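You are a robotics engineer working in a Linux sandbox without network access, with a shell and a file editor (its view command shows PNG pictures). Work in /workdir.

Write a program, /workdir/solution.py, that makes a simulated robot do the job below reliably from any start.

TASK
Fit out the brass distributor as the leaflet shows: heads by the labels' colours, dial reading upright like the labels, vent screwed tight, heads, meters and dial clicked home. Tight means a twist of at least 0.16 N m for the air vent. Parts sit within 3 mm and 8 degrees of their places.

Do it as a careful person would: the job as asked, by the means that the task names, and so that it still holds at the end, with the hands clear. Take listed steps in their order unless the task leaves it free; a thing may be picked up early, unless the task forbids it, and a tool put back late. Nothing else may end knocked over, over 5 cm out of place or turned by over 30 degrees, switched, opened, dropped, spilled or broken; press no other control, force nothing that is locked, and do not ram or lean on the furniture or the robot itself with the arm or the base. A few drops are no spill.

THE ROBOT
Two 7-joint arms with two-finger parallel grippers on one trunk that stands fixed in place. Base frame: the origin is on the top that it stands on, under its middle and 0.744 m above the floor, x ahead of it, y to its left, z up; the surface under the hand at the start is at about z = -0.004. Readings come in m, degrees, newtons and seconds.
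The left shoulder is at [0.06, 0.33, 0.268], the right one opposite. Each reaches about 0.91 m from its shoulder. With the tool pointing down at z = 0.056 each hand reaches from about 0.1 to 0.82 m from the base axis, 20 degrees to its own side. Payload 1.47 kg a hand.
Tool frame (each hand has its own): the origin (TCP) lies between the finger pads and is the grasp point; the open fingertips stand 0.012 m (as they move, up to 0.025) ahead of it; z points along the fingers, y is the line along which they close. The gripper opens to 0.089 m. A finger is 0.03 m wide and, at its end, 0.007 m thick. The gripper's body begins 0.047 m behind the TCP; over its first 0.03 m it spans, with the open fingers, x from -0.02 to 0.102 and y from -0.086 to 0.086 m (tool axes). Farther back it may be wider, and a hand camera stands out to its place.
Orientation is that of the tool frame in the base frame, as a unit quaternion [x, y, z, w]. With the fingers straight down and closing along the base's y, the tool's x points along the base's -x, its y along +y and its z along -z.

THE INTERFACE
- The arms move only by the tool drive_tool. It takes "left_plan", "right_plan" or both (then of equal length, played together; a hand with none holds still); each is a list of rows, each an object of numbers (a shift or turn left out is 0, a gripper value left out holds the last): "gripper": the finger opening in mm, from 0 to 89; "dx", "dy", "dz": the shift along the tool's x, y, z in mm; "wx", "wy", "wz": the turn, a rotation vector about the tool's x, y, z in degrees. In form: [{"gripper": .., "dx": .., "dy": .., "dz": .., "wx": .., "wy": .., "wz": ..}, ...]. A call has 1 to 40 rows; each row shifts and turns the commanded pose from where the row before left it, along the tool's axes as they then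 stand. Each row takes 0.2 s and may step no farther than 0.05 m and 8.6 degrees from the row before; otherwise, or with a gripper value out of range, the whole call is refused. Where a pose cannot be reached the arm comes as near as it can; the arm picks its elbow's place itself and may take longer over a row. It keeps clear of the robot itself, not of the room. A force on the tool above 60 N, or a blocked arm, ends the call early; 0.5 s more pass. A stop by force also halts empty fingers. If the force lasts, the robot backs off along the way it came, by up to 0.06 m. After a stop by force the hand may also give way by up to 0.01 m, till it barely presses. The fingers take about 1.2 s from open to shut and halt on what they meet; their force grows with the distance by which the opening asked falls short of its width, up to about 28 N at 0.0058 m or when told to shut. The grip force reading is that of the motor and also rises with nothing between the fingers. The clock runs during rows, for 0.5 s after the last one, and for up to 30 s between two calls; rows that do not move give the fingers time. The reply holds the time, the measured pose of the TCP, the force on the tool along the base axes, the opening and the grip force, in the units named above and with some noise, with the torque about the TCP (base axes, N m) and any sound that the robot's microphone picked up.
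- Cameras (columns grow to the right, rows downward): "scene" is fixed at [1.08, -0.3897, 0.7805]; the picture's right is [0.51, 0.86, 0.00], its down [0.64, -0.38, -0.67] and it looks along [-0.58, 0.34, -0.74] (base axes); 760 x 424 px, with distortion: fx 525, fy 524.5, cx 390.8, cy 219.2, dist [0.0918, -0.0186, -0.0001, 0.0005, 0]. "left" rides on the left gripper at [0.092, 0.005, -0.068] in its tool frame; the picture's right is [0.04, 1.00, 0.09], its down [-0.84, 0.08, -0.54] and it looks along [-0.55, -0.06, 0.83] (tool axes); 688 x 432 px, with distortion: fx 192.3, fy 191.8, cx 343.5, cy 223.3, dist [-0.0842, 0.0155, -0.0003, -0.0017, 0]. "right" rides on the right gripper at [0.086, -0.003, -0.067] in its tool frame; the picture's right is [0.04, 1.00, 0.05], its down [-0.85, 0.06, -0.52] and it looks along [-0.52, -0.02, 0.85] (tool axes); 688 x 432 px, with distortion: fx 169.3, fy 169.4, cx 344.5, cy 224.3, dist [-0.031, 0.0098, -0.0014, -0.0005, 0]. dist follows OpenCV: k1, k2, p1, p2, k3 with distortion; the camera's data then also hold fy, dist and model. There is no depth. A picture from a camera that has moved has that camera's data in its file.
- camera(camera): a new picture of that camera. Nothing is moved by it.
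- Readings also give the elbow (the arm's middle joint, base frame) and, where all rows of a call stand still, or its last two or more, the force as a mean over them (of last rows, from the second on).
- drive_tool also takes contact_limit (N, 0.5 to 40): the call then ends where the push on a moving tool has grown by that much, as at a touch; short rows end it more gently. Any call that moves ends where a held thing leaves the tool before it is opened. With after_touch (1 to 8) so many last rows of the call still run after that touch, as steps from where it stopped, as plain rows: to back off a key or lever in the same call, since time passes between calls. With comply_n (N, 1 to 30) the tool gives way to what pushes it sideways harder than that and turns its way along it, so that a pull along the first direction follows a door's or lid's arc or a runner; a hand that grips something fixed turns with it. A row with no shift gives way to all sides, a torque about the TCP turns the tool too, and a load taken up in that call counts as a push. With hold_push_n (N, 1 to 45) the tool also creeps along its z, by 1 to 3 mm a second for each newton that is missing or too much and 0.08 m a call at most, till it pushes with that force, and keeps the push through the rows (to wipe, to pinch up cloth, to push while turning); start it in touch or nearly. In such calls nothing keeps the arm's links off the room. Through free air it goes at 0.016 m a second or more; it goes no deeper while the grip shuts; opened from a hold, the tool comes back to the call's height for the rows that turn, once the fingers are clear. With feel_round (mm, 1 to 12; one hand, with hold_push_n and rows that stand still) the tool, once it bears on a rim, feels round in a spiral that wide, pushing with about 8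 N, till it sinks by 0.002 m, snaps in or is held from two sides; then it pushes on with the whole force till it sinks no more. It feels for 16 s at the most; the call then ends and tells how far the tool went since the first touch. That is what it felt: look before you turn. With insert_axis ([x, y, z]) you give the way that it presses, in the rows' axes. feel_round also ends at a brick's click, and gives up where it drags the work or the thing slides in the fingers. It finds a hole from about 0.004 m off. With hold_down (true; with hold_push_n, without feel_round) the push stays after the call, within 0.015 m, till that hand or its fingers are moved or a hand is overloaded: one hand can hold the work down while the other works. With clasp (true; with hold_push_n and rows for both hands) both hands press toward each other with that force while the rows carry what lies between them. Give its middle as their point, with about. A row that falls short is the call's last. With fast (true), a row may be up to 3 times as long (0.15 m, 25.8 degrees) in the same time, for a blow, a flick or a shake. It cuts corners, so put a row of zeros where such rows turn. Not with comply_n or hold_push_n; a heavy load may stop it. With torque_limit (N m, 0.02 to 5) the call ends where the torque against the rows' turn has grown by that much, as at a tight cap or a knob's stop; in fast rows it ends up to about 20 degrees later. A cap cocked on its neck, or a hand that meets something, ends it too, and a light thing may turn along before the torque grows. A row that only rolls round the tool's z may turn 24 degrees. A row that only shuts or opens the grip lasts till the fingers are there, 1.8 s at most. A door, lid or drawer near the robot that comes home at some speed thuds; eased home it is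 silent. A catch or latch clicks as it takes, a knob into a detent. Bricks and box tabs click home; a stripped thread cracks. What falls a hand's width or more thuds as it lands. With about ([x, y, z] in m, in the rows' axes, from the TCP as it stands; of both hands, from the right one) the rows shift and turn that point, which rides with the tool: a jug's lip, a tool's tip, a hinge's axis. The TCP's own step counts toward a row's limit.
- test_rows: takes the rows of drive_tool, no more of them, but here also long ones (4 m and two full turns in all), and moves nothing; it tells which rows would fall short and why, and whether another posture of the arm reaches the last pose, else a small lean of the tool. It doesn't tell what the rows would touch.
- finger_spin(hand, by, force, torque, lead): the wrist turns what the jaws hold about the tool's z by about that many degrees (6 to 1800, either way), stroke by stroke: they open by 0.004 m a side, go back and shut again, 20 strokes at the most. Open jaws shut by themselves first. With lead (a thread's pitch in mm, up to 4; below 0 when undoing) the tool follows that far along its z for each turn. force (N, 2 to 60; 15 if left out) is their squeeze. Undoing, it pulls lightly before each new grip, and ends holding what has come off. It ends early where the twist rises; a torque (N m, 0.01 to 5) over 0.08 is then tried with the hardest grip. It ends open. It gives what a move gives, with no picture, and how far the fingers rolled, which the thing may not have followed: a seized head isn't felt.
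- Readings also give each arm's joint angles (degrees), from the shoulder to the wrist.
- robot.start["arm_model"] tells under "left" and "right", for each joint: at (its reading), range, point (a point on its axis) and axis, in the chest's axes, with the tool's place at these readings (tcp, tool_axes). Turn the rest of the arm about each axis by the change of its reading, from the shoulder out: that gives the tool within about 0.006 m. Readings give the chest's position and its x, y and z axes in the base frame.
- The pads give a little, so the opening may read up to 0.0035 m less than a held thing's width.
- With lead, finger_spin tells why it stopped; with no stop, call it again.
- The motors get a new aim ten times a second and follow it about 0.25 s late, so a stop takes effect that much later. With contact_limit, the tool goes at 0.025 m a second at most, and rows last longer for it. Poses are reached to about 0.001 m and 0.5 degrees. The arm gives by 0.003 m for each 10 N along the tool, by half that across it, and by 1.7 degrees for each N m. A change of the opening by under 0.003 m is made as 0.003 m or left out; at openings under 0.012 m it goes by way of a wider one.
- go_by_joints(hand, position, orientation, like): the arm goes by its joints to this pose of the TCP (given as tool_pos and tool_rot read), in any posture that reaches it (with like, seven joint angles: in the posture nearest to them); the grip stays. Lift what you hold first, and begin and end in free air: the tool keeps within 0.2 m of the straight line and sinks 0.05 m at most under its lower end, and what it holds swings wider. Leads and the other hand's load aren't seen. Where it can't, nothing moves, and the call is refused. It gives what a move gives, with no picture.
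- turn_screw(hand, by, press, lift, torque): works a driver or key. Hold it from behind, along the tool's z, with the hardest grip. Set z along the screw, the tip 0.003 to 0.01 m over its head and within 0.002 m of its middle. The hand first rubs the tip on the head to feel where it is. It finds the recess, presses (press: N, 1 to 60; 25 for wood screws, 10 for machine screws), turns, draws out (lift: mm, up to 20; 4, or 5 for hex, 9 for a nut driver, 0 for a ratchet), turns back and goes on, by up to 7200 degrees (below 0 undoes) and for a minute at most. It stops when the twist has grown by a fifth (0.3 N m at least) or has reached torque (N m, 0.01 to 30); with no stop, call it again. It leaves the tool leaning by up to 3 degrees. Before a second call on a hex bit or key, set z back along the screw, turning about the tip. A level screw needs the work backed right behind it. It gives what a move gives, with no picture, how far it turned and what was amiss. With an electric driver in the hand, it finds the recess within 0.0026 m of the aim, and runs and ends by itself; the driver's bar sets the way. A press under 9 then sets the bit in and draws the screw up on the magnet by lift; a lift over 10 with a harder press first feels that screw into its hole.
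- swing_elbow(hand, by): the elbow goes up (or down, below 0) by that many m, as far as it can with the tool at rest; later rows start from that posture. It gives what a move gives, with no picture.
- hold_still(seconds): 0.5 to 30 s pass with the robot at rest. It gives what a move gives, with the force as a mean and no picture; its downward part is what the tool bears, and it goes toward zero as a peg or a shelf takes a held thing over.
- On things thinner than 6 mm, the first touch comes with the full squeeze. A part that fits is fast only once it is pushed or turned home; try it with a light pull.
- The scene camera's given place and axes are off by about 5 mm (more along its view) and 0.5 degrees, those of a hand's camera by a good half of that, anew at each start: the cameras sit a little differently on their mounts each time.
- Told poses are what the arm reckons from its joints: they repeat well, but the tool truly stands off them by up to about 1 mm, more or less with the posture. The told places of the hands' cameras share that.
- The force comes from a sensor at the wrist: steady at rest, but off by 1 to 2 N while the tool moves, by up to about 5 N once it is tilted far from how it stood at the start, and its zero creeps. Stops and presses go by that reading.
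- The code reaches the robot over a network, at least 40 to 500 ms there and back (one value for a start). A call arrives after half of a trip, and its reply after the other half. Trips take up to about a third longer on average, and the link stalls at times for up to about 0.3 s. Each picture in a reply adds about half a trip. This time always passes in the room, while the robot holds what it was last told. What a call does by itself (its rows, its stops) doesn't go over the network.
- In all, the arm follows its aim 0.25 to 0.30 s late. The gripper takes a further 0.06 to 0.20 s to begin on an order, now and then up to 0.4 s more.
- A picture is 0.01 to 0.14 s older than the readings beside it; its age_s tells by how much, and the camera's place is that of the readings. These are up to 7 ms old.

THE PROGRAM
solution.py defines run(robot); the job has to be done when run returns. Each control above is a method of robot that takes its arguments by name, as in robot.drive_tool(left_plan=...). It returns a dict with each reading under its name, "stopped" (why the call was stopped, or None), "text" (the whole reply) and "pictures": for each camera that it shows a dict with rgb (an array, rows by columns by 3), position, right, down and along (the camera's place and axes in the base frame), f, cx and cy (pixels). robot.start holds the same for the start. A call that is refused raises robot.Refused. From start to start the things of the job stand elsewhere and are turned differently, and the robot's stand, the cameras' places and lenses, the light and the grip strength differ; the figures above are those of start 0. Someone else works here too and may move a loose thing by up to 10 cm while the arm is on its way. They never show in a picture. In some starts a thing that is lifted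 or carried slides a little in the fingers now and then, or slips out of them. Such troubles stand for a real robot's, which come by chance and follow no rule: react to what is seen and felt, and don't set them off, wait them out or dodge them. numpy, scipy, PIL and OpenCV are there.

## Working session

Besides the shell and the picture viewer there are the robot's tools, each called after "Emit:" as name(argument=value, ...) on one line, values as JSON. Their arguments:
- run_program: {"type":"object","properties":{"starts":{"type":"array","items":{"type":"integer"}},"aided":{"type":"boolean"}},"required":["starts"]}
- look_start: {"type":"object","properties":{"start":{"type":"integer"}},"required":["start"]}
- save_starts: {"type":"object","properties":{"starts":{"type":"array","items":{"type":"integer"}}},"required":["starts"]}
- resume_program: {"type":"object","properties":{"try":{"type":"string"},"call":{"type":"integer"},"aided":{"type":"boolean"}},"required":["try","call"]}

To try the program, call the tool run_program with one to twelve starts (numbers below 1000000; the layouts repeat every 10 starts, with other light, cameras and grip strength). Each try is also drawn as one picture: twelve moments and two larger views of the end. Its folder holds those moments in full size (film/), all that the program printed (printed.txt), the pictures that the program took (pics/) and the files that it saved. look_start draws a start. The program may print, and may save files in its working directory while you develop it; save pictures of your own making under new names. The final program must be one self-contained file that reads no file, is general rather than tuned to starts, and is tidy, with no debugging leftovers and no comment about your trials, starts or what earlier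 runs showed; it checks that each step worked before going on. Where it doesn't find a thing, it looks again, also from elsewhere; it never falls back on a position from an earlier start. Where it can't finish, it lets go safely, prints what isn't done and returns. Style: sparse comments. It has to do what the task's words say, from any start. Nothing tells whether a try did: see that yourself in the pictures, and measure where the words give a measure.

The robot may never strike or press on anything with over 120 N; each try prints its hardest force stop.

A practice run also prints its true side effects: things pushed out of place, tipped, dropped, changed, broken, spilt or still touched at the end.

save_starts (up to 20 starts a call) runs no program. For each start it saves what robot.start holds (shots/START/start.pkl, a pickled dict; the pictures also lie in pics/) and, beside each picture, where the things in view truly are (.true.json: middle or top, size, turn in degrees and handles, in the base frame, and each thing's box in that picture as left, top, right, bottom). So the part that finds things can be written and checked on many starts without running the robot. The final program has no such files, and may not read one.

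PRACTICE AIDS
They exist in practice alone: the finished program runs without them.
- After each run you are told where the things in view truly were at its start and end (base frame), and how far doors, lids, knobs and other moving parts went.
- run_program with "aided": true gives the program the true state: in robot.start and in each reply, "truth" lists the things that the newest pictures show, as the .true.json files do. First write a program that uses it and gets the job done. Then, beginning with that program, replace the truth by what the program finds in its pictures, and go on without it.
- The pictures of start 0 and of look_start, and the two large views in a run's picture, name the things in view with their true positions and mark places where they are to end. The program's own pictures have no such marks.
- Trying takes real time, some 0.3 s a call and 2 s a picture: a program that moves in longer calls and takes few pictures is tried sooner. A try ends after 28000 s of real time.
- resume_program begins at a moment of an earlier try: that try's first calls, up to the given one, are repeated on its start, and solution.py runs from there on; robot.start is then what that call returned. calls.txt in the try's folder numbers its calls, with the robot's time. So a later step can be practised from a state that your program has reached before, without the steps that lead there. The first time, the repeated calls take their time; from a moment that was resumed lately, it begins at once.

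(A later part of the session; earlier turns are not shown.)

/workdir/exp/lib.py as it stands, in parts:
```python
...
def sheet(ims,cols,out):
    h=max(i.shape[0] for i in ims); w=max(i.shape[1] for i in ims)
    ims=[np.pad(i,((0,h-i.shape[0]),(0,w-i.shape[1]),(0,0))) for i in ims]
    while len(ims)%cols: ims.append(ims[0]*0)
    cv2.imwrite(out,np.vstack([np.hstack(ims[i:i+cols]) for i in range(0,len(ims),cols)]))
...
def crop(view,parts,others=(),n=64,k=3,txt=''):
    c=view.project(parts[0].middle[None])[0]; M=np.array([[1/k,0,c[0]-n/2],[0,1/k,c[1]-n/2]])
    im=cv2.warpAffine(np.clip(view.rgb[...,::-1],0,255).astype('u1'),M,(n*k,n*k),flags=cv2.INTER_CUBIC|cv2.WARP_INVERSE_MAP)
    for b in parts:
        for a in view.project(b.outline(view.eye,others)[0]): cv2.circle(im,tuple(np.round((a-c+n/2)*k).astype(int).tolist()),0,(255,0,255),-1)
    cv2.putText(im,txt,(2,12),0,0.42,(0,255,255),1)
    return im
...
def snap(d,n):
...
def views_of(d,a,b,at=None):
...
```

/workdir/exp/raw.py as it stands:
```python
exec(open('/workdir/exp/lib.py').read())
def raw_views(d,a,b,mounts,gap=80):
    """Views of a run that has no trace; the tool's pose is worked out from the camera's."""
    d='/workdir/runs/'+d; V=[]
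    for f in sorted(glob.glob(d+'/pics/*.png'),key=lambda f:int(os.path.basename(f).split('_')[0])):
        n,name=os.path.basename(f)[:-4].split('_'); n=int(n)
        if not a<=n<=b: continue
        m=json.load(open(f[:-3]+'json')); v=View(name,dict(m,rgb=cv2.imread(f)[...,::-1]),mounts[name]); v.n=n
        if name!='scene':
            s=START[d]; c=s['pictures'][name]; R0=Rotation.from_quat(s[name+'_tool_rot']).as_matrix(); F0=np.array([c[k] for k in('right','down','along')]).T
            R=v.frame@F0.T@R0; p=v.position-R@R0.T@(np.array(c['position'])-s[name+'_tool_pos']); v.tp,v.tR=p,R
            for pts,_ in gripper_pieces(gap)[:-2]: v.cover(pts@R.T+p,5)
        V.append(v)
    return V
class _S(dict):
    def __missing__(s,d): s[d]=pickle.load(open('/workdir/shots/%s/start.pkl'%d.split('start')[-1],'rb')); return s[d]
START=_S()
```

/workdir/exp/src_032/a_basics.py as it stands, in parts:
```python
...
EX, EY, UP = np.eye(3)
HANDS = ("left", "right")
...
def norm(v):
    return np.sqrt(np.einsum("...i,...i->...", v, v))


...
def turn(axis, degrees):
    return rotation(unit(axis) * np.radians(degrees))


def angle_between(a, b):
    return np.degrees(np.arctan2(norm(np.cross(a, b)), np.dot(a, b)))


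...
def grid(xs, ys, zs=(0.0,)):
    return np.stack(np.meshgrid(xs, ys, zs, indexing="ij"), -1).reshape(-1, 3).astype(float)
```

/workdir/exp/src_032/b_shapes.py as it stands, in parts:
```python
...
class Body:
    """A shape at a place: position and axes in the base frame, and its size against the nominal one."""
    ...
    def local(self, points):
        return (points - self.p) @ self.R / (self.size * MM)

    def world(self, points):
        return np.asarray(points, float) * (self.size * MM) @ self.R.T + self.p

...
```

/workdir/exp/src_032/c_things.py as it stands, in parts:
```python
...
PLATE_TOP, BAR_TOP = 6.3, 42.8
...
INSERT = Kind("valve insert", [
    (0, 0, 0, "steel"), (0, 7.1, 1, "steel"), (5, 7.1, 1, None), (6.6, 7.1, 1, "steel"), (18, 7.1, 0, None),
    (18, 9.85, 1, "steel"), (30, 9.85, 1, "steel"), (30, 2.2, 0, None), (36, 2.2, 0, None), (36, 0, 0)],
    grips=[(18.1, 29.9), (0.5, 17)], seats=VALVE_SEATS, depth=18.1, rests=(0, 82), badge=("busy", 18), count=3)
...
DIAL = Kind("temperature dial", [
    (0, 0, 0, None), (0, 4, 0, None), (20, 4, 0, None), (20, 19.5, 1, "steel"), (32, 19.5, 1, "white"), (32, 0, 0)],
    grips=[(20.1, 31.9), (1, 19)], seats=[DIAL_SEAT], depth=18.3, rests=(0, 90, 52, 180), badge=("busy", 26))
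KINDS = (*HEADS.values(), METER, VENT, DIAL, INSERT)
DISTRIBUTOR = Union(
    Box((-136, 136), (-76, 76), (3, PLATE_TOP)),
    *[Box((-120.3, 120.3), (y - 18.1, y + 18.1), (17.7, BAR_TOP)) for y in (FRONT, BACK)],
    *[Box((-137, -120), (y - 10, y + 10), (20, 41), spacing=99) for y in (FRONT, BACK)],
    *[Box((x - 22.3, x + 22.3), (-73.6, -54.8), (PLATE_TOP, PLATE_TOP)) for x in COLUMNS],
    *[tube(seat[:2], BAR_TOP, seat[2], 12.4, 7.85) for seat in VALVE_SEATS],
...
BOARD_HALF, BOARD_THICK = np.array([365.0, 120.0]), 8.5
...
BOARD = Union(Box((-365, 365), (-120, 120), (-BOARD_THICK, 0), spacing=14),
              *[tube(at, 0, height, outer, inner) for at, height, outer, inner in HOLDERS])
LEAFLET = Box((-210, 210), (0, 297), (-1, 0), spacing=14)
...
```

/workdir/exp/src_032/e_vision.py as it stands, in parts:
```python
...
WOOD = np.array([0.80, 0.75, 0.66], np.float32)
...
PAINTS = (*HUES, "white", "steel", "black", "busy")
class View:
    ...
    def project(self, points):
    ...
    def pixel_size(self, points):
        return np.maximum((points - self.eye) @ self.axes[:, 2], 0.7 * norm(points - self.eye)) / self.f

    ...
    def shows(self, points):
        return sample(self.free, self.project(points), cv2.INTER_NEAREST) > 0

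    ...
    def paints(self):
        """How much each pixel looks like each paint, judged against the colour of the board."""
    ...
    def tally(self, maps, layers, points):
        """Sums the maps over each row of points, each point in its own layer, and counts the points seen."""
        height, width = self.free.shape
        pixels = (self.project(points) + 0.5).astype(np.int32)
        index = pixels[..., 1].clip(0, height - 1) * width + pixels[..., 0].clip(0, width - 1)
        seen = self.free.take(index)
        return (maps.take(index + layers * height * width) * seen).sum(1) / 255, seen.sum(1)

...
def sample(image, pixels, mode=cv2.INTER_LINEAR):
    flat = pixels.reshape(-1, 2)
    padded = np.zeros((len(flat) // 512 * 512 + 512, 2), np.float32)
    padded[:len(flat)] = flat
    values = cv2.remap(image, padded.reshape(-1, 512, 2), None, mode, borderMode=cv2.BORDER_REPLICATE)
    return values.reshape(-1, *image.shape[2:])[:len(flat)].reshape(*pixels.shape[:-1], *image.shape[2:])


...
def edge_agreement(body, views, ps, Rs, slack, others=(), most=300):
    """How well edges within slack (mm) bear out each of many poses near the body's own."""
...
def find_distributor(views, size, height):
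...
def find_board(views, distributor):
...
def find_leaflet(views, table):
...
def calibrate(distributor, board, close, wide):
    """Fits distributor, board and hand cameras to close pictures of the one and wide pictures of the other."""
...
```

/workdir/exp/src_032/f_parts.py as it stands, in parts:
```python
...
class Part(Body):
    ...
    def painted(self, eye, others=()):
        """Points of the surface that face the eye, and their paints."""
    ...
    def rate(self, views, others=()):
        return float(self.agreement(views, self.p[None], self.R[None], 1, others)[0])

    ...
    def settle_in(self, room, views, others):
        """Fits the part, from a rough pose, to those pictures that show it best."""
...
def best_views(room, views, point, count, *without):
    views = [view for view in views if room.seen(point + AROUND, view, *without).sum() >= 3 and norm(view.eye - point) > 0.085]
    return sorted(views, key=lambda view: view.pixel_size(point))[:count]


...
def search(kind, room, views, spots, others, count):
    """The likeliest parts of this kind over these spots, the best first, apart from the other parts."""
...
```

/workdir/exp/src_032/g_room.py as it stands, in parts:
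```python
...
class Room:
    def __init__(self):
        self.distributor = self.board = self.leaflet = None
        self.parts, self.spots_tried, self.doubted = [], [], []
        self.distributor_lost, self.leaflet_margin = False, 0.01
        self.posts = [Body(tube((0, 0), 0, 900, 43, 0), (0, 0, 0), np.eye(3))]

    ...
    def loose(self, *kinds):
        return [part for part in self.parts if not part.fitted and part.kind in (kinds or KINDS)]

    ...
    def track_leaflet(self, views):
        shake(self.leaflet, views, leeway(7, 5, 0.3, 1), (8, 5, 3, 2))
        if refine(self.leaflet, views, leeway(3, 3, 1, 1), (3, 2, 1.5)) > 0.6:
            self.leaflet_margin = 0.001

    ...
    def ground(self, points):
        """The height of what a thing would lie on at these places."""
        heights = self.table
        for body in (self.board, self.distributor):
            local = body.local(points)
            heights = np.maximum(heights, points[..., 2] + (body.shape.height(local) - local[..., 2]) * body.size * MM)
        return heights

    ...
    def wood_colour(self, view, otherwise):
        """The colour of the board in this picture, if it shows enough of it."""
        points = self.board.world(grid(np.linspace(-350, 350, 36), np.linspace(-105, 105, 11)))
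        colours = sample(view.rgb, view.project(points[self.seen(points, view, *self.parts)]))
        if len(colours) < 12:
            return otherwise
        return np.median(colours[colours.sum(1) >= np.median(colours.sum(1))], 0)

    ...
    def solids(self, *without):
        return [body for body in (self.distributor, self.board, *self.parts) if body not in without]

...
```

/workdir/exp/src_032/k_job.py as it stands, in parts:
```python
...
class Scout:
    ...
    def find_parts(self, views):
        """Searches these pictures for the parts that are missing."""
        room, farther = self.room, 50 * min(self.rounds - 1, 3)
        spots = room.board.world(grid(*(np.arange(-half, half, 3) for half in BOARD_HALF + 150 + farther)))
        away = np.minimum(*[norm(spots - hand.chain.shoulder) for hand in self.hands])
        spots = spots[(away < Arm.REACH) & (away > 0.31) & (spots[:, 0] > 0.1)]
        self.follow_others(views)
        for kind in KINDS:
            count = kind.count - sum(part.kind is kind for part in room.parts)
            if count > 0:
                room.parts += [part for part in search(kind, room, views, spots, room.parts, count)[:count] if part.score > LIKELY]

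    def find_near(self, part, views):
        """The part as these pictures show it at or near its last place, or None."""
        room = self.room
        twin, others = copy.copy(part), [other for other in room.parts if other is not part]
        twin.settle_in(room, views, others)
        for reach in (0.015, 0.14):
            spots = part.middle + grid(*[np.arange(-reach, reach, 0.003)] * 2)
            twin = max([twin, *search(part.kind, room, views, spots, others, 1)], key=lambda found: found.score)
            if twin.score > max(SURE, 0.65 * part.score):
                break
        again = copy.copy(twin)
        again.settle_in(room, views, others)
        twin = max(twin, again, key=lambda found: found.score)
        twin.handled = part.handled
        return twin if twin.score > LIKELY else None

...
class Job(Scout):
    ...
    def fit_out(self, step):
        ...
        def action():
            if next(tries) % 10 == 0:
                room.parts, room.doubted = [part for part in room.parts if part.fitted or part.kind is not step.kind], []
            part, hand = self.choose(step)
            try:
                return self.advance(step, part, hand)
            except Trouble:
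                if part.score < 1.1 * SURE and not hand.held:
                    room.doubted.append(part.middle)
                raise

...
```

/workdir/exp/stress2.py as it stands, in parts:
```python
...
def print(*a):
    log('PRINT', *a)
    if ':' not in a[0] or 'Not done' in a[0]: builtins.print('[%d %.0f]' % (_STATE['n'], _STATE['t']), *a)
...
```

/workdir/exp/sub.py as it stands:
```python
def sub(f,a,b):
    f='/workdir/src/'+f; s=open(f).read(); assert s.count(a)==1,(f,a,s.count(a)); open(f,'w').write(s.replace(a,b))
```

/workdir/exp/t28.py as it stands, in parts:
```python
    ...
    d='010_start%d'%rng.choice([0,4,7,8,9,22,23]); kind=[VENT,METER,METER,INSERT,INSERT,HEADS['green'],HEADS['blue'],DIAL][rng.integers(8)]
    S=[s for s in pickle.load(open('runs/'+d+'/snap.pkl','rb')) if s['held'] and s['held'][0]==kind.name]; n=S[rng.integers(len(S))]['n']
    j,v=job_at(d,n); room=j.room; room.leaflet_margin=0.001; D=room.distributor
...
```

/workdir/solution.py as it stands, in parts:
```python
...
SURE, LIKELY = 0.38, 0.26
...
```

```bash
cd /workdir && export OMP_NUM_THREADS=1 OPENBLAS_NUM_THREADS=1 && cat >> exp/raw.py <<'E'
def raw_room(d):
    f='/workdir/runs/'+d+'/rawroom.pkl'; room=Room()
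    if not os.path.exists(f):
        mounts={k:np.zeros(6) for k in('scene',*HANDS)}; V=raw_views(d,1,70,mounts); g=V[:3]; V=V[3:15]
        D=find_distributor(g,1.02,0.004); B=find_board(g,D); room.board=B; L=find_leaflet(g,room.table)
        wide,close=V[:3]+V[6:9],V[3:6]+V[9:12]; print('calib',calibrate(D,B,close,wide)); room.leaflet=L; room.track_leaflet(V)
        pickle.dump((mounts,[(b.p,b.R,b.size) for b in(D,B,L)]),open(f,'wb'))
    mounts,(D,B,L)=pickle.load(open(f,'rb')); room.distributor,room.board,room.leaflet=Body(DISTRIBUTOR,*D),Body(BOARD,*B),Body(LEAFLET,*L)
    def views(a,b):
        V=raw_views(d,a,b,mounts); w=240*WOOD
        for v in V: v.wood=w=room.wood_colour(v,w)
        return V
    return room,views
E
cat > exp/t1.py <<'E'
exec(open('/workdir/exp/raw.py').read())
room,views=raw_room('032_start156'); print(room.board.p,room.board.size)
ims=[]
for a,b in ((703,713),(739,756),(798,814)):
    V=views(a,b)
    t=Part(DIAL,(.448,.344,room.board.p[2]+.032*room.board.size),-UP,room.board.size); t.settle_in(room,V,[]); print('true',t.score,t.middle,[round(t.rate([v]),2) for v in V])
    ims+=[crop(v,[t],n=80,txt=str(v.n)) for v in V[:4]]
    spots=np.array([.47,.289,0])+grid(*[np.arange(-.14,.14,.003)]*2)
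    print([(round(p.score,2),p.middle,round(angle_between(p.axis,UP))) for p in search(DIAL,room,V,spots,[],1)][:4])
    sp=t.middle*(1,1,0)+grid(*[np.arange(-.006,.007,.003)]*2); sp=sp+UP*(room.ground(sp)+.016)[:,None]
    found,seen=0,0
    for view in V:
        weight=(view.pixel_size(sp)<0.004)/view.pixel_size(sp).clip(0.001)
        paint,shown=view.tally(view.paints(),PAINTS.index('busy'),sp[:,None]); found,seen=found+weight*paint,seen+weight*shown
    print((found/seen).reshape(5,5))
sheet(ims,4,'v/a.png')
E
python3 exp/t1.py
```

```text
calib 0.7251473482690385
[0.522 0.088 0.002] 1.0075815819743956
true 0.25315570635284373 [0.448 0.344 0.018] [0.23, 0.23, 0.2, 0.28]
[(np.float64(0.25), array([0.448, 0.344, 0.018]), 179), (np.float64(0.08), array([0.5  , 0.147, 0.018]), 180), (np.float64(0.08), array([0.534, 0.149, 0.018]), 1), (np.float64(0.05), array([0.478, 0.393, 0.018]), 179)]
[[0.967 1.    0.988 0.912 0.958]
 [1.    1.    1.    1.    0.95 ]
 [1.    1.    1.    0.99  0.974]
 [1.    1.    1.    0.92  0.998]
 [0.887 0.921 0.981 0.907 0.964]]
true 0.24559800787734556 [0.448 0.344 0.018] [0.27, 0.22, 0.27, 0.0, 0.21, 0.0]
[(np.float64(0.24), array([0.448, 0.344, 0.018]), 179), (np.float64(0.07), array([0.426, 0.353, 0.018]), 0), (np.float64(0.07), array([0.476, 0.393, 0.018]), 179), (np.float64(0.06), array([0.573, 0.154, 0.018]), 179)]
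[[1. 1. 1. 1. 1.]
 [1. 1. 1. 1. 1.]
 [1. 1. 1. 1. 1.]
 [1. 1. 1. 1. 1.]
 [1. 1. 1. 1. 1.]]
true 0.24191531207058953 [0.448 0.344 0.018] [0.25, 0.15, 0.27, 0.24, 0.0, 0.27]
[(np.float64(0.24), array([0.448, 0.344, 0.018]), 179), (np.float64(0.07), array([0.564, 0.152, 0.018]), 179), (np.float64(0.06), array([0.532, 0.151, 0.018]), 180), (np.float64(0.05), array([0.445, 0.371, 0.018]), 0)]
[[1.    1.    1.    1.    1.   ]
 [1.    1.    1.    1.    1.   ]
 [1.    1.    1.    1.    1.   ]
 [1.    1.    1.    1.    1.   ]
 [1.    1.    1.    0.833 0.932]]
```

```bash
cd /workdir && export OMP_NUM_THREADS=1 OPENBLAS_NUM_THREADS=1 && cat > exp/t2.py <<'E'
exec(open('/workdir/exp/raw.py').read())
def ab(v,P,q=0):
    P=P[v.shows(P)]
    if len(P)<5: return np.zeros((0,3))
    c=np.log(sample(v.rgb,v.project(P))*(WOOD/v.wood)+0.04); r,g,b=c.T
    o=np.column_stack([r-(g+b)/2,.866*(g-b),c.mean(1)]); return o[o[:,2]>=np.quantile(o[:,2],q)]
def report(name,room,V):
    for h in HANDS:
        W=[v for v in V if v.name==h]; S=[np.zeros((0,3))]; E=[];T=[]
        for p in room.loose(INSERT,DIAL):
            near=[v for v in best_views(room,W,p.middle,3,p) if norm(v.eye-p.p)<.4]
            for v in near:
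                P,k=p.painted(v.eye,room.solids(p)); S.append(ab(v,P[k=='steel']))
            if near: E.append(edge_agreement(p,near,p.p[None],p.R[None],1,room.solids(p))[0]); T.append(p.rate(near,room.solids(p)))
        S=np.vstack(S)
        P=room.leaflet.world(grid(np.linspace(-200,200,25),np.linspace(10,287,17))); L=np.vstack([ab(v,P,.5) for v in W if room.leaflet.local(v.eye)[2]>30])
        P=room.distributor.world(grid(np.linspace(60,130,12),np.linspace(-73,-58,4),(PLATE_TOP+.5,))); D=np.vstack([ab(v,P[room.seen(P,v)]) for v in W])
        f=lambda X:np.round(np.median(X,0),2) if len(X) else None
        print(name,h[0],'steel',f(S),'paper',f(L),'plate',f(D),'edge',np.round(E,2),'col',np.round(np.array(T)/E,2))
room,views=raw_room('032_start156'); room.parts=[Part(DIAL,(.448,.344,room.board.p[2]+.032),-UP,room.board.size)]
V=views(703,795); room.parts[0].settle_in(room,V,[]); report('156',room,V)
for d in sorted(glob.glob('runs/01[89]_start*')+glob.glob('runs/031_start*')+glob.glob('runs/016_start*')):
    d=d[5:]
    try: S=pickle.load(open('runs/'+d+'/snap.pkl','rb'))
    except Exception: continue
    room,_,_=snap(d,S[12]['n']); report(d[9:],room,views_of(d,0,S[11]['n']))
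E
python3 exp/t2.py 2>&1 | cut -c1-170
```

```text
156 l steel None paper [ 0.01  0.01 -0.04] plate [ 0.03  0.04 -0.6 ] edge [0.59] col [0.4]
156 r steel None paper [ 0.01  0.02 -0.11] plate [ 0.03  0.04 -0.92] edge [] col []
60 l steel None paper [ 0.01  0.02 -0.25] plate [ 0.03  0.04 -0.02] edge [0.65] col [0.96]
60 r steel [-0.01  0.   -0.08] paper [ 0.02  0.02 -0.31] plate [ 0.    0.01 -0.27] edge [0.45 0.34 0.4 ] col [1. 1. 1.]
62 l steel [-0.03 -0.02 -0.05] paper [ 0.01 -0.   -0.04] plate [ 0.05  0.03 -0.89] edge [0.62 0.5 ] col [0.95 0.85]
62 r steel [-0.02  0.   -0.01] paper [ 0.01  0.   -0.14] plate [ 0.05  0.04 -0.97] edge [0.56 0.49 0.47] col [0.95 1.   1.  ]
63 l steel [-0.02 -0.01 -0.49] paper [ 0.01 -0.   -0.25] plate [ 0.05  0.03 -0.84] edge [0.7  0.48] col [0.95 1.  ]
63 r steel [-0.02 -0.02 -0.26] paper [ 0.01 -0.   -0.3 ] plate [ 0.03  0.02 -1.06] edge [0.54 0.53 0.4 ] col [1.   0.98 0.97]
64 l steel None paper [-0.02 -0.01 -0.13] plate [-0.   -0.   -0.98] edge [0.57] col [0.94]
64 r steel [-0.03 -0.03 -0.35] paper [-0.02 -0.02 -0.22] plate [ 0.02  0.01 -1.03] edge [0.52 0.44 0.44] col [1.   0.73 0.76]
66 l steel None paper [ 0.01  0.   -0.17] plate [ 0.05  0.03 -0.69] edge [0.5] col [0.86]
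66 r steel [-0.02 -0.   -0.42] paper [-0.    0.   -0.17] plate [ 0.06  0.04 -0.93] edge [0.48 0.46 0.36] col [1.   0.98 1.  ]
69 l steel [ 0.01  0.   -0.21] paper [ 0.   -0.02 -0.18] plate [ 0.04  0.01 -0.94] edge [0.65 0.47] col [0.95 1.  ]
69 r steel [ 0.   -0.01 -0.25] paper [ 0.02  0.   -0.24] plate [ 0.05  0.02 -0.94] edge [0.62 0.58 0.56] col [1.   0.78 0.68]
100 l steel None paper [ 0.01  0.02 -0.13] plate [ 0.01 -0.    0.05] edge [0.61] col [0.96]
100 r steel [-0.   -0.01  0.04] paper [ 0.01  0.02 -0.25] plate [ 0.01  0.01 -0.36] edge [0.49 0.44 0.39] col [1.   1.   0.99]
101 l steel None paper [ 0.02  0.02 -0.07] plate [-0.   -0.   -0.13] edge [0.52] col [0.96]
101 r steel [-0.01  0.01 -0.42] paper [ 0.    0.01 -0.14] plate [ 0.01  0.   -0.72] edge [0.6  0.56 0.53] col [1. 1. 1.]
103 l steel None paper [ 0.    0.   -0.15] plate [ 0.03  0.03 -0.75] edge [0.54] col [0.94]
103 r steel [-0.03 -0.01 -0.06] paper [-0.01 -0.01 -0.28] plate [ 0.01  0.02 -0.92] edge [0.6  0.58 0.36] col [0.98 0.93 0.95]
105 l steel None paper [ 0.03  0.   -0.09] plate [ 0.06  0.03 -0.87] edge [0.61] col [0.95]
105 r steel [0.   0.   0.05] paper [ 0.02  0.01 -0.15] plate [ 0.04  0.03 -1.  ] edge [0.58 0.49 0.46] col [1. 1. 1.]
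106 l steel None paper [ 0.   -0.02 -0.1 ] plate [ 0.03  0.04 -0.74] edge [0.62] col [0.94]
106 r steel [ 0.    0.03 -0.44] paper [ 0.02  0.03 -0.27] plate [ 0.04  0.05 -0.84] edge [0.56 0.49 0.42] col [1.   1.   0.98]
107 l steel [-0.02  0.   -0.13] paper [-0.    0.01 -0.11] plate [ 0.02  0.03 -0.67] edge [0.6  0.47 0.42] col [0.94 1.   1.  ]
107 r steel [-0.    0.02 -0.27] paper [ 0.01  0.02 -0.14] plate [ 0.03  0.04 -0.93] edge [0.54 0.5  0.47] col [1.   0.86 0.77]
108 l steel [ 0.01  0.   -0.3 ] paper [-0.01 -0.02 -0.11] plate [ 0.   -0.01 -0.69] edge [0.45 0.48] col [0.95 0.93]
108 r steel [-0.02 -0.01 -0.51] paper [-0.01 -0.02 -0.18] plate [ 0.02 -0.   -0.82] edge [0.41 0.51 0.46 0.34] col [0.86 1.   0.8  0.85]
109 l steel [-0.03 -0.01  0.05] paper [-0.02 -0.01 -0.15] plate [ 0.01  0.   -0.87] edge [0.65 0.52] col [0.94 0.99]
109 r steel [-0.01  0.   -0.26] paper [ 0.01  0.01 -0.15] plate [ 0.02  0.01 -0.92] edge [0.53 0.52 0.46] col [1. 1. 1.]
112 l steel [ 0.01  0.02 -0.2 ] paper [ 0.02  0.03 -0.15] plate [ 0.07  0.07 -0.95] edge [0.66 0.52] col [0.93 0.99]
112 r steel [ 0.04  0.04 -0.23] paper [ 0.03  0.04 -0.2 ] plate [ 0.08  0.07 -1.  ] edge [0.51 0.48 0.55] col [0.93 0.93 0.78]
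114 l steel [-0.08 -0.07  0.1 ] paper [-0.02 -0.01 -0.05] plate [ 0.03  0.03 -0.86] edge [0.52 0.48] col [0.93 0.6 ]
114 r steel [-0.03  0.01 -0.28] paper [ 0.    0.03 -0.13] plate [ 0.05  0.07 -1.03] edge [0.49 0.49 0.47] col [0.97 0.85 0.86]
118 l steel [ 0.02  0.02 -0.38] paper [ 0.01 -0.   -0.1 ] plate [ 0.02  0.01 -0.83] edge [0.46 0.54 0.24] col [1.   1.   0.66]
118 r steel [-0.    0.03  0.03] paper [ 0.02  0.02 -0.15] plate [ 0.03  0.03 -0.93] edge [0.51 0.45] col [1. 1.]
119 l steel [ 0.09  0.08 -0.23] paper [ 0.04  0.05 -0.2 ] plate [ 0.04  0.03 -0.74] edge [0.76 0.27] col [0.84 0.59]
119 r steel [-0.02  0.   -0.29] paper [ 0.    0.02 -0.21] plate [ 0.    0.02 -0.85] edge [0.53 0.53 0.56] col [1. 1. 1.]
122 l steel [ 0.01  0.02 -0.15] paper [ 0.01  0.02 -0.09] plate [ 0.04  0.04 -0.81] edge [0.65 0.53] col [0.91 1.  ]
122 r steel [-0.03  0.   -0.13] paper [-0.    0.03 -0.16] plate [ 0.03  0.05 -0.97] edge [0.56 0.55 0.51] col [0.98 0.98 0.97]
124 l steel None paper [-0.02 -0.03 -0.15] plate [-0.01 -0.02 -0.95] edge [0.56] col [0.95]
124 r steel [-0.04 -0.02 -0.33] paper [-0.02 -0.02 -0.21] plate [ 0.01 -0.   -1.07] edge [0.56 0.5  0.47] col [0.98 0.9  0.93]
136 l steel None paper [ 0.    0.   -0.14] plate [ 0.02  0.01 -0.79] edge [0.51] col [0.95]
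136 r steel [-0.01  0.02 -0.44] paper [ 0.01  0.02 -0.16] plate [ 0.05  0.04 -0.94] edge [0.65 0.45 0.45 0.36] col [0.4 1.  1.  1. ]
140 l steel None paper [-0.01  0.   -0.26] plate [-0.02  0.01 -0.04] edge [0.6] col [0.96]
140 r steel [ 0.02  0.   -0.13] paper [ 0.01  0.01 -0.35] plate [ 0.01  0.01 -0.34] edge [0.43 0.48 0.36] col [1.   1.   0.99]
141 l steel None paper [-0.   -0.01 -0.05] plate [-0.   -0.01 -0.13] edge [0.56] col [0.86]
141 r steel [-0.01 -0.02 -0.43] paper [ 0.01 -0.01 -0.15] plate [ 0.01 -0.01 -0.77] edge [0.33 0.51 0.58 0.57] col [0.57 1.   1.   0.96]
148 l steel [-0.04 -0.01 -0.27] paper [-0.04 -0.02 -0.06] plate [ 0.03  0.02 -0.81] edge [0.47 0.55] col [0.79 0.97]
148 r steel [ 0.    0.02 -0.62] paper [ 0.01  0.03 -0.32] plate [ 0.03  0.03 -0.87] edge [0.51 0.49 0.39] col [0.99 0.96 0.99]
149 l steel [-0.02  0.   -0.08] paper [ 0.01  0.02 -0.22] plate [ 0.04  0.03 -0.97] edge [0.64 0.49] col [0.94 0.9 ]
149 r steel [-0.02  0.   -0.13] paper [ 0.01  0.02 -0.26] plate [ 0.04  0.03 -0.94] edge [0.55 0.47 0.47] col [0.91 0.87 0.9 ]
```

```bash
cd /workdir && export OMP_NUM_THREADS=1 OPENBLAS_NUM_THREADS=1 && python3 - <<'E'
import sys; sys.path.insert(0,'exp')
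from sub import sub
sub('c_things.py','(0, 0, 0, None), (0, 4, 0, None), (20, 4, 0, None), (20, 19.5','(0, 0, 0, None), (0, 4, 0, None), (20, 4, 0, "steel"), (20, 19.5')
E
cat > exp/t1.py <<'E'
exec(open('/workdir/exp/raw.py').read())
for k in KINDS:
    for t in k.rests:
        p=Part(k,(0,0,0),turn(EY,t)@UP,1)
        print(k.name,t,[min(len(p.painted(p.middle+0.18*turn(UP,y)@turn(EY,e)@UP)[0]) for y in range(0,360,30)) for e in (5,25,45,55)])
room,views=raw_room('032_start156')
for a,b in ((703,713),(718,756),(777,814)):
    V=views(a,b)
    spots=room.board.world(grid(*(np.arange(-h,h,3) for h in BOARD_HALF+150))); spots=spots[spots[:,0]>.1]
    print([(round(float(p.score),2),p.middle,round(angle_between(p.axis,UP))) for p in search(DIAL,room,V,spots,[],1)][:5])
E
python3 exp/t1.py
python3 - <<'E'
L=[l.split() for l in open('/workdir/runs/032_start155/calls.txt')]
t0=0;o=[]
for n,t,_,c in L:
    t=float(t); o.append('\n%s[%d]C'%(n,t) if c=='camera' else {'drive_tool':'%.1f'%(t-t0),'go_by_joints':'g'}.get(c,c)); t0=t
print('\n'.join(l for l in ' '.join(o).split('\n') if len(l.split())>7 and l.count('g')<9 and 'g' not in l.split()[1:8]))
E
```

```text
red valve head 0 [36, 30, 48, 54]
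red valve head 90 [31, 28, 29, 24]
red valve head 180 [12, 12, 32, 34]
green valve head 0 [36, 30, 48, 54]
green valve head 90 [31, 28, 29, 24]
green valve head 180 [12, 12, 32, 34]
blue valve head 0 [36, 30, 48, 54]
blue valve head 90 [31, 28, 29, 24]
blue valve head 180 [12, 12, 32, 34]
flow meter 0 [31, 26, 49, 49]
flow meter 96 [37, 33, 34, 24]
air vent 0 [36, 31, 46, 51]
air vent 90 [32, 25, 25, 24]
temperature dial 0 [36, 36, 36, 36]
temperature dial 90 [5, 5, 4, 2]
temperature dial 52 [36, 4, 4, 4]
temperature dial 180 [36, 33, 30, 30]
valve insert 0 [12, 12, 11, 11]
valve insert 82 [12, 12, 11, 0]
[(0.63, array([0.448, 0.344, 0.018]), 179), (0.29, array([0.418, 0.128, 0.015]), 51), (0.26, array([0.746, 0.43 , 0.013]), 89), (0.25, array([ 0.298, -0.106,  0.013]), 90), (0.2, array([0.263, 0.213, 0.013]), 92)]
[(0.61, array([0.449, 0.344, 0.018]), 179), (0.27, array([0.63 , 0.054, 0.017]), 0), (0.23, array([ 0.368, -0.017,  0.015]), 69), (0.2, array([ 0.713, -0.286,  0.006]), 50), (0.18, array([0.372, 0.005, 0.022]), 1)]
[(0.6, array([0.448, 0.344, 0.018]), 179), (0.31, array([ 0.771, -0.326,  0.013]), 91), (0.24, array([0.38 , 0.007, 0.018]), 50), (0.22, array([ 0.457, -0.026,  0.079]), 91), (0.19, array([ 0.368, -0.086,  0.009]), 1)]
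97[183]C 2.6 1.9 2.2 2.1 1.8 1.5 1.1 finger_spin finger_spin 1.2 1.9 1.0 1.0 1.0 1.1 1.0 1.1 1.0 1.1 1.0 1.1 1.0 1.1 1.0 1.1 1.0 1.1 1.1 1.1 1.0 1.0 1.1 1.1 1.0 1.1 1.0 1.0 1.1 1.0 1.0 1.0 1.1 1.0 1.1 1.0 1.1 1.0 1.6 1.5 2.9 1.8 
191[470]C 2.2 4.2 1.4 1.4 1.5 1.4 1.4 1.4 1.5 1.4 1.4 1.5 1.5 1.4 1.5 1.4 1.5 1.4 2.1 2.0 2.1 
301[666]C 2.1 3.9 1.5 1.4 1.4 1.4 1.5 1.5 1.4 1.4 1.6 1.5 1.4 1.7 1.4 1.5 1.4 1.5 1.4 1.5 1.4 1.5 1.7 2.1 2.0 
417[870]C 2.2 4.2 1.4 1.5 1.5 1.4 1.4 1.5 1.4 1.4 1.4 1.5 1.5 1.4 1.4 1.5 1.4 1.5 1.4 1.4 1.4 2.1 2.0 2.0 
491[992]C 2.2 5.3 1.5 1.5 1.5 1.4 1.7 2.8 2.1 
520[1039]C 2.2 5.2 1.5 1.4 1.4 1.5 1.6 2.0 1.9 
549[1091]C 2.2 5.4 1.4 1.4 1.7 2.0 2.1 
602[1185]C 3.0 2.5 1.9 2.3 1.8 1.1 1.5 1.4 1.5 1.5 1.4 1.5 1.4 1.5 1.4 1.5 1.5 1.4 1.5 1.4 1.5 1.4 1.5 1.6 2.1 2.0 
689[1324]C 2.8 2.6 1.8 1.7 1.9 1.1 1.5 1.4 1.4 1.5 1.4 1.5 1.4 1.5 1.4 1.4 1.5 1.4 1.5 1.4 1.5 1.4 1.6 1.4 1.4 2.0 2.1 1.9 
807[1520]C 2.8 3.3 2.2 1.8 1.5 1.1 1.4 1.5 1.4 1.4 1.4 1.5 1.5 1.5 1.5 1.8 2.0 1.9 
843[1577]C 1.6 1.8 5.0 1.5 1.5 1.4 1.5 2.0 1.8 
```

```bash
cd /workdir && python3 - <<'E'
import sys; sys.path.insert(0,'exp')
from sub import sub
sub('g_room.py','self.distributor_lost, self.leaflet_margin = False, 0.01','self.distributor_lost, self.leaflet_margin, self.least_score = False, 0.01, LIKELY')
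sub('k_job.py','''                room.parts += [part for part in search(kind, room, views, spots, room.parts, count)[:count] if part.score > LIKELY]
''','''                found = search(kind, room, views, spots, room.parts, count)[:count]
                room.parts += [part for part in found if part.score > room.least_score]
''')
sub('k_job.py','return twin if twin.score > LIKELY else None','return twin if twin.score > room.least_score else None')
sub('k_job.py','''            if next(tries) % 10 == 0:
''','''            attempt = next(tries)
            room.least_score = LIKELY * 0.83 ** (attempt // 10)
            if attempt % 10 == 0:
''')
E
./mk.sh exp/dbg.py && grep -n "LIKELY\|least_score" solution.py
```

```text
662:SURE, LIKELY = 0.38, 0.26
832:        self.distributor_lost, self.leaflet_margin, self.least_score = False, 0.01, LIKELY
1787:                room.parts += [part for part in found if part.score > room.least_score]
1803:        return twin if twin.score > room.least_score else None
1996:            room.least_score = LIKELY * 0.83 ** (attempt // 10)
```

Emit:
run_program(starts=[155,156], aided=true)

```text
start 155: the program ran to its end; ended at 1789 s after 968 calls; force stops 0; side effects: none; picture: runs/034_start155/film.png
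truly, at the start (base frame, m): brass distributor middle [0.517, -0.116, 0.031], turned 176.0 degrees; valve insert middle [0.661, -0.314, 0.017], turned -156.0 degrees; valve insert middle [0.589, -0.413, 0.017], turned 61.0 degrees; valve insert middle [0.665, -0.482, 0.008], turned 59.0 degrees; red valve head middle [0.505, 0.081, 0.017], turned -74.0 degrees; flow meter middle [0.495, -0.269, 0.009], turned -14.0 degrees; green valve head middle [0.526, 0.212, 0.017], turned 22.0 degrees; flow meter middle [0.456, -0.312, 0.008], turned 49.0 degrees; blue valve head middle [0.633, 0.248, 0.013], turned -14.0 degrees; flow meter middle [0.547, -0.453, 0.008], turned -64.0 degrees; air vent middle [0.408, 0.103, 0.014], turned 54.0 degrees; temperature dial middle [0.378, 0.221, 0.015], turned -38.0 degrees; distributor leaflet middle [0.222, -0.162, 0.123], turned 103.0 degrees; distributor parts board middle [0.516, -0.096, 0.005], turned 100.0 degrees
truly, at the end (base frame, m): brass distributor middle [0.519, -0.117, 0.031], turned 177.0 degrees; red valve head middle [0.615, -0.091, 0.066], turned -111.0 degrees; flow meter middle [0.548, -0.168, 0.074], turned 4.0 degrees; green valve head middle [0.553, -0.087, 0.066], turned -50.0 degrees; flow meter middle [0.487, -0.164, 0.073], turned 8.0 degrees; blue valve head middle [0.491, -0.083, 0.066], turned -21.0 degrees; flow meter middle [0.61, -0.171, 0.074], turned 110.0 degrees; air vent middle [0.42, -0.16, 0.068], turned 91.0 degrees; temperature dial middle [0.425, -0.079, 0.061], turned 172.0 degrees
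[144 379] air vent: tightened with 0.42 N m
[846 1582] temperature dial: the fingers did not get hold of the temperature dial
[859 1604] temperature dial: the temperature dial is no longer where it was
[968 1789] The distributor is fitted out.

start 156: the program ran to its end; ended at 1422 s after 734 calls; force stops 1, the hardest at 98 N; side effects: none; picture: runs/034_start156/film.png
truly, at the start (base frame, m): brass distributor middle [0.487, 0.04, 0.032], turned -167.0 degrees; valve insert middle [0.608, -0.313, 0.002], turned -58.0 degrees; valve insert middle [0.591, -0.225, 0.019], turned -100.0 degrees; valve insert middle [0.633, -0.206, 0.019], turned 90.0 degrees; red valve head middle [0.518, 0.188, 0.019], turned 66.0 degrees; flow meter middle [0.466, -0.101, 0.032], turned 89.0 degrees; green valve head middle [0.549, 0.291, 0.019], turned -35.0 degrees; flow meter middle [0.455, -0.134, 0.011], turned -28.0 degrees; blue valve head middle [0.586, 0.418, 0.024], turned 89.0 degrees; flow meter middle [0.43, -0.202, 0.011], turned -11.0 degrees; air vent middle [0.422, 0.206, 0.016], turned 126.0 degrees; temperature dial middle [0.47, 0.289, 0.017], turned -128.0 degrees; distributor parts board middle [0.522, 0.087, 0.007], turned 89.0 degrees; distributor leaflet middle [0.184, -0.015, 0.125], turned 91.0 degrees
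truly, at the end (base frame, m): brass distributor middle [0.488, 0.039, 0.032], turned -167.0 degrees; red valve head middle [0.572, 0.091, 0.068], turned 43.0 degrees; flow meter middle [0.59, 0.013, 0.076], turned 87.0 degrees; green valve head middle [0.512, 0.077, 0.067], turned 9.0 degrees; flow meter middle [0.47, -0.015, 0.074], turned 68.0 degrees; blue valve head middle [0.452, 0.063, 0.066], turned 88.0 degrees; flow meter middle [0.53, -0.001, 0.075], turned -118.0 degrees; air vent middle [0.405, -0.03, 0.068], turned 77.0 degrees; temperature dial middle [0.387, 0.048, 0.06], turned -169.0 degrees
[161 381] air vent: tightened with 0.44 N m
[734 1422] The distributor is fitted out.
```

```bash
cd /workdir; n=$(grep -n "'stopped'" runs/034_start156/log.txt | grep -v "TOUCH\|twist" | head -1 | cut -d: -f1); grep -n "'stopped'" runs/034_start156/log.txt | grep -v "TOUCH" | cut -c1-400; sed -n "$((n-26)),$((n+12))p" runs/034_start156/log.txt | cut -c1-260; grep "dial" runs/034_start156/log.txt runs/034_start155/log.txt | cut -c6-170
```

```text
121: 107  321.7    finger_spin l {by: 1000, force: 20, torque: 0.08, lead: 1.5} [405.  -29.7  80. ] F [-0.1, 0.3, -0.2] gap 45.2 {'stopped': 'the twist at the wrist rose to the torque asked for', 'fingers rolled': 469.0, 'strokes': 5}
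831: 688 1339.8    dt l {d: [-1.4, 0.0, -4.0]} [447.5  66.4 113.1] F [-0.4, 0.6, 1.0] gap 0.0 {'stopped': 'stopped in row 3 (left hand): the force on the tool passed its limit at 98 N (the readings are from after the stop)', 'heard': 'snap'}
 667 1306.4    dt l {d: [1.2, -0.3, 0.1]} [452.6  62.6  74.6] F [3.4, -2.8, 2.5] gap 35.2 
 668 1307.9    dt l {d: [0.7, -0.1, -0.5]} [452.6  62.6  74.6] F [2.3, -1.0, 3.4] gap 35.2 
 669 1309.4    dt l {d: [0.4, -0.2, -0.9]} [452.7  62.5  74.7] F [1.6, -2.2, 2.0] gap 35.2 
 669 1309.4 SECURE blue valve head [ -2.35   1.99 -23.93] 
 670 1311.0    dt l {d: [0.0, 0, 0], g: 45} [450.4  64.2  71.6] F [0.0, 0.0, -0.4] gap 45.2 
 671 1313.1    dt l {d: [0.5, -0.9, -60.0]} [450.1  63.9 131.5] F [0.1, 0.5, -0.3] gap 45.2 
 671 1313.1 LETGO blue valve head 
 672 1315.0    dt l {d: [0.0, 0, 0], g: 80} [450.1  63.9 131.7] F [0.1, 0.5, -0.3] gap 80.4 
 673 1315.0    cam left
 673 1315.0 TRACK None [486.74  39.34  -0.11] -166.87 DERR [-0.8 -0.7 -0. ] 0.1
 673 1315.0 ONSEAT True blue valve head 0.73 [ -0.06  -0.53 -16.15] 0 ERR [-1.5  0.9 -1.9] tilt 1/5
 674 1318.4    dt l {d: [0.0, 0, 0], g: 0} [450.1  63.9 131.6] F [0.1, 0.4, -0.3] gap 0.0 
 675 1319.5    go l {q: [31, 5, 3, 123, 0, 52, -10], dq: 3} [450.2  63.9 159.3] F [0.1, 0.4, -0.3] gap 0.0 
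 676 1320.6    dt l {d: [0.0, 0, 0]} [450.1  63.8 158.9] F [0.1, 0.4, -0.4] gap 0.0 
 677 1323.5    dt l {contact_limit: 3.0, d: [0.0, 0.0, 38.3]} [449.8  63.9 120.8] F [-0.2, 0.0, 0.1] gap 0.0 
 678 1325.0    dt l {contact_limit: 3.0, d: [0.4, -0.2, 13.2]} [449.8  64.  118.9] F [0.1, 0.2, 0.3] gap 0.0 {'stopped': 'stopped in row 3 (left hand): TOUCH'}
 678 1325.0 HEIGHT 3.34
 679 1326.5    dt l {d: [0.0, 0.0, 3.6]} [449.9  64.  118.9] F [-3.1, 2.4, 8.0] gap 0.0 
 680 1328.0    dt l {d: [-0.5, 0.1, 3.6]} [450.   63.9 118.8] F [-5.7, 4.0, 14.0] gap 0.0 
 681 1329.5    dt l {d: [-1.0, 0.2, 3.6]} [450.1  63.9 118.8] F [-6.4, 5.2, 20.6] gap 0.0 
 682 1331.0    dt l {d: [-1.2, 0.2, 3.6]} [450.2  63.9 118.7] F [-7.8, 5.3, 25.5] gap 0.0 
 683 1332.4    dt l {d: [-1.4, 0.3, 3.6]} [450.3  64.5 117.9] F [-7.1, 5.3, 29.5] gap 0.0 
 684 1333.9    dt l {d: [-1.3, 0.3, 3.6]} [450.4  64.4 117.9] F [-7.7, 6.5, 34.1] gap 0.0 
 685 1335.4    dt l {d: [-1.5, 0.2, 3.6]} [450.4  64.5 117.8] F [-6.9, 5.7, 39.4] gap 0.0 
 686 1336.9    dt l {d: [-1.4, 0.2, 3.6]} [450.4  64.5 117.6] F [-7.3, 6.5, 45.3] gap 0.0 
 687 1338.4    dt l {d: [-1.5, 0.2, 3.6]} [450.4  64.5 117.5] F [-7.2, 7.0, 50.1] gap 0.0 
 688 1339.8    dt l {d: [-1.4, 0.0, -4.0]} [447.5  66.4 113.1] F [-0.4, 0.6, 1.0] gap 0.0 {'stopped': 'stopped in row 3 (left hand): the force on the tool passed its limit at 98 N (the readings are from after the stop)', 'heard': 'snap'}
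 689 1341.4    dt l {d: [0.9, -0.4, -40.0]} [447.6  67.  152.8] F [-0.1, 0.3, -0.3] gap 0.0 
 690 1343.7    dt l {d: [0.0, 0, 0], g: 80} [447.7  66.9 152.5] F [-0.1, 0.2, -0.4] gap 80.4 
 691 1343.7    cam left
 691 1343.7 TRACK None [487.3   38.88  -0.11] -166.84 DERR [-0.2 -0.2 -0. ] 0.2
 691 1343.7 ONSEAT True blue valve head 0.74 [ -0.15  -0.41 -18.8 ] 0 ERR [ 0.2 -0.6 -0.6] tilt 1/1
 691 1343.7 CONFIRM True blue valve head True
 692 1347.0    go l {q: [21, 7, -4, 127, -4, 65, -11], dq: 4} [424.2 236.1 109. ] F [-0.2, 0.3, -0.2] gap 80.4 
 693 1348.8    dt l {d: [0.0, 0, 0]} [424.  237.4 109.3] F [-0.2, 0.3, -0.2] gap 80.4 
 694 1348.8    cam left
 695 1351.6    go l {q: [6, 12, -1, 120, 2, 69, 4], dq: 0} [464.1 287.7 120.2] F [-0.1, 0.3, -0.2] gap 80.4 
 696 1353.4    dt l {d: [0.0, 0, 0]} [464.5 289.2 120.4] F [-0.3, 0.3, -0.1] gap 80.4 
 697 1353.4    cam left
034_start156/log.txt: 697 1353.4 INSPECT temperature dial 0.56 [469.83 287.92  16.05] ERR [-0.2 -0.1 -0.9] tilt 3/0 yaw 0
034_start156/log.txt: 709 1374.2 HELD temperature dial ERR [-0.1  0.7 -1.6] tilt 1/3 yaw 0
034_start156/log.txt: 712 1383.3 BRING temperature dial [ -0.2   -1.01 -17.81] 
034_start156/log.txt: 712 1383.3 ENGAGE temperature dial [ -0.2   -1.01 -17.81] 
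034_start156/log.txt: 714 1386.3 SECURE temperature dial [ -0.17  -0.81 -18.01] 
034_start156/log.txt: 716 1390.0 LETGO temperature dial 
034_start156/log.txt: 718 1391.9 ONSEAT True temperature dial 0.54 [ -0.    -0.38 -18.47] 2.97 ERR [-0.2  0.1 -1.1] tilt 1/1 yaw -1
034_start156/log.txt: 731 1414.1 ONSEAT True temperature dial 0.48 [  0.08  -0.4  -18.99] 3.01 ERR [ 0.1  0.3 -0.7] tilt 1/1 yaw -1
034_start156/log.txt: 731 1414.1 CONFIRM True temperature dial True
034_start155/log.txt: 837 1565.2 INSPECT temperature dial 0.58 [378.95 221.36  14.83] ERR [-0.1  0.4 -0.2] tilt 3/0 yaw 1
034_start155/log.txt: 846 1581.5 PRINT temperature dial: the fingers did not get hold of the temperature dial
034_start155/log.txt: 859 1603.8 PRINT temperature dial: the temperature dial is no longer where it was
034_start155/log.txt: 865 1618.6 INSPECT temperature dial 0.79 [464.86 214.11  15.21] ERR [-0.1  0.1  0.2] tilt 179/180 yaw -23
034_start155/log.txt: 882 1652.4 LETGO temperature dial 
034_start155/log.txt: 889 1660.1 INSPECT temperature dial 0.6 [472.37 210.31  18.88] ERR [0.4 0.3 0.9] tilt 90/90 yaw 0
034_start155/log.txt: 906 1691.3 LETGO temperature dial 
034_start155/log.txt: 914 1701.7 INSPECT temperature dial 0.6 [475.78 149.58  15.13] ERR [ 0.8 -0.4  0.1] tilt 3/0 yaw 1
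034_start155/log.txt: 925 1720.6 HELD temperature dial ERR [0.2 0.3 0.8] tilt 0/3 yaw 1
034_start155/log.txt: 928 1726.7 BRING temperature dial [-0.2  -0.47 -1.76] 
034_start155/log.txt: 932 1733.5 ENGAGE temperature dial [ 0.04 -0.91 -3.33] 
034_start155/log.txt: 938 1742.2 SECURE temperature dial [  0.3   -0.29 -17.51] 
034_start155/log.txt: 940 1745.7 LETGO temperature dial 
034_start155/log.txt: 942 1747.5 ONSEAT True temperature dial 0.72 [  0.21  -0.14 -17.58] 1.59 ERR [ 1.1 -0.1  0.1] tilt 0/0 yaw 2
034_start155/log.txt: 965 1783.6 ONSEAT True temperature dial 0.73 [ -0.08   0.01 -18.56] 2.93 ERR [ 0.4 -0.3  0.1] tilt 0/0 yaw 2
034_start155/log.txt: 965 1783.6 CONFIRM True temperature dial True
```

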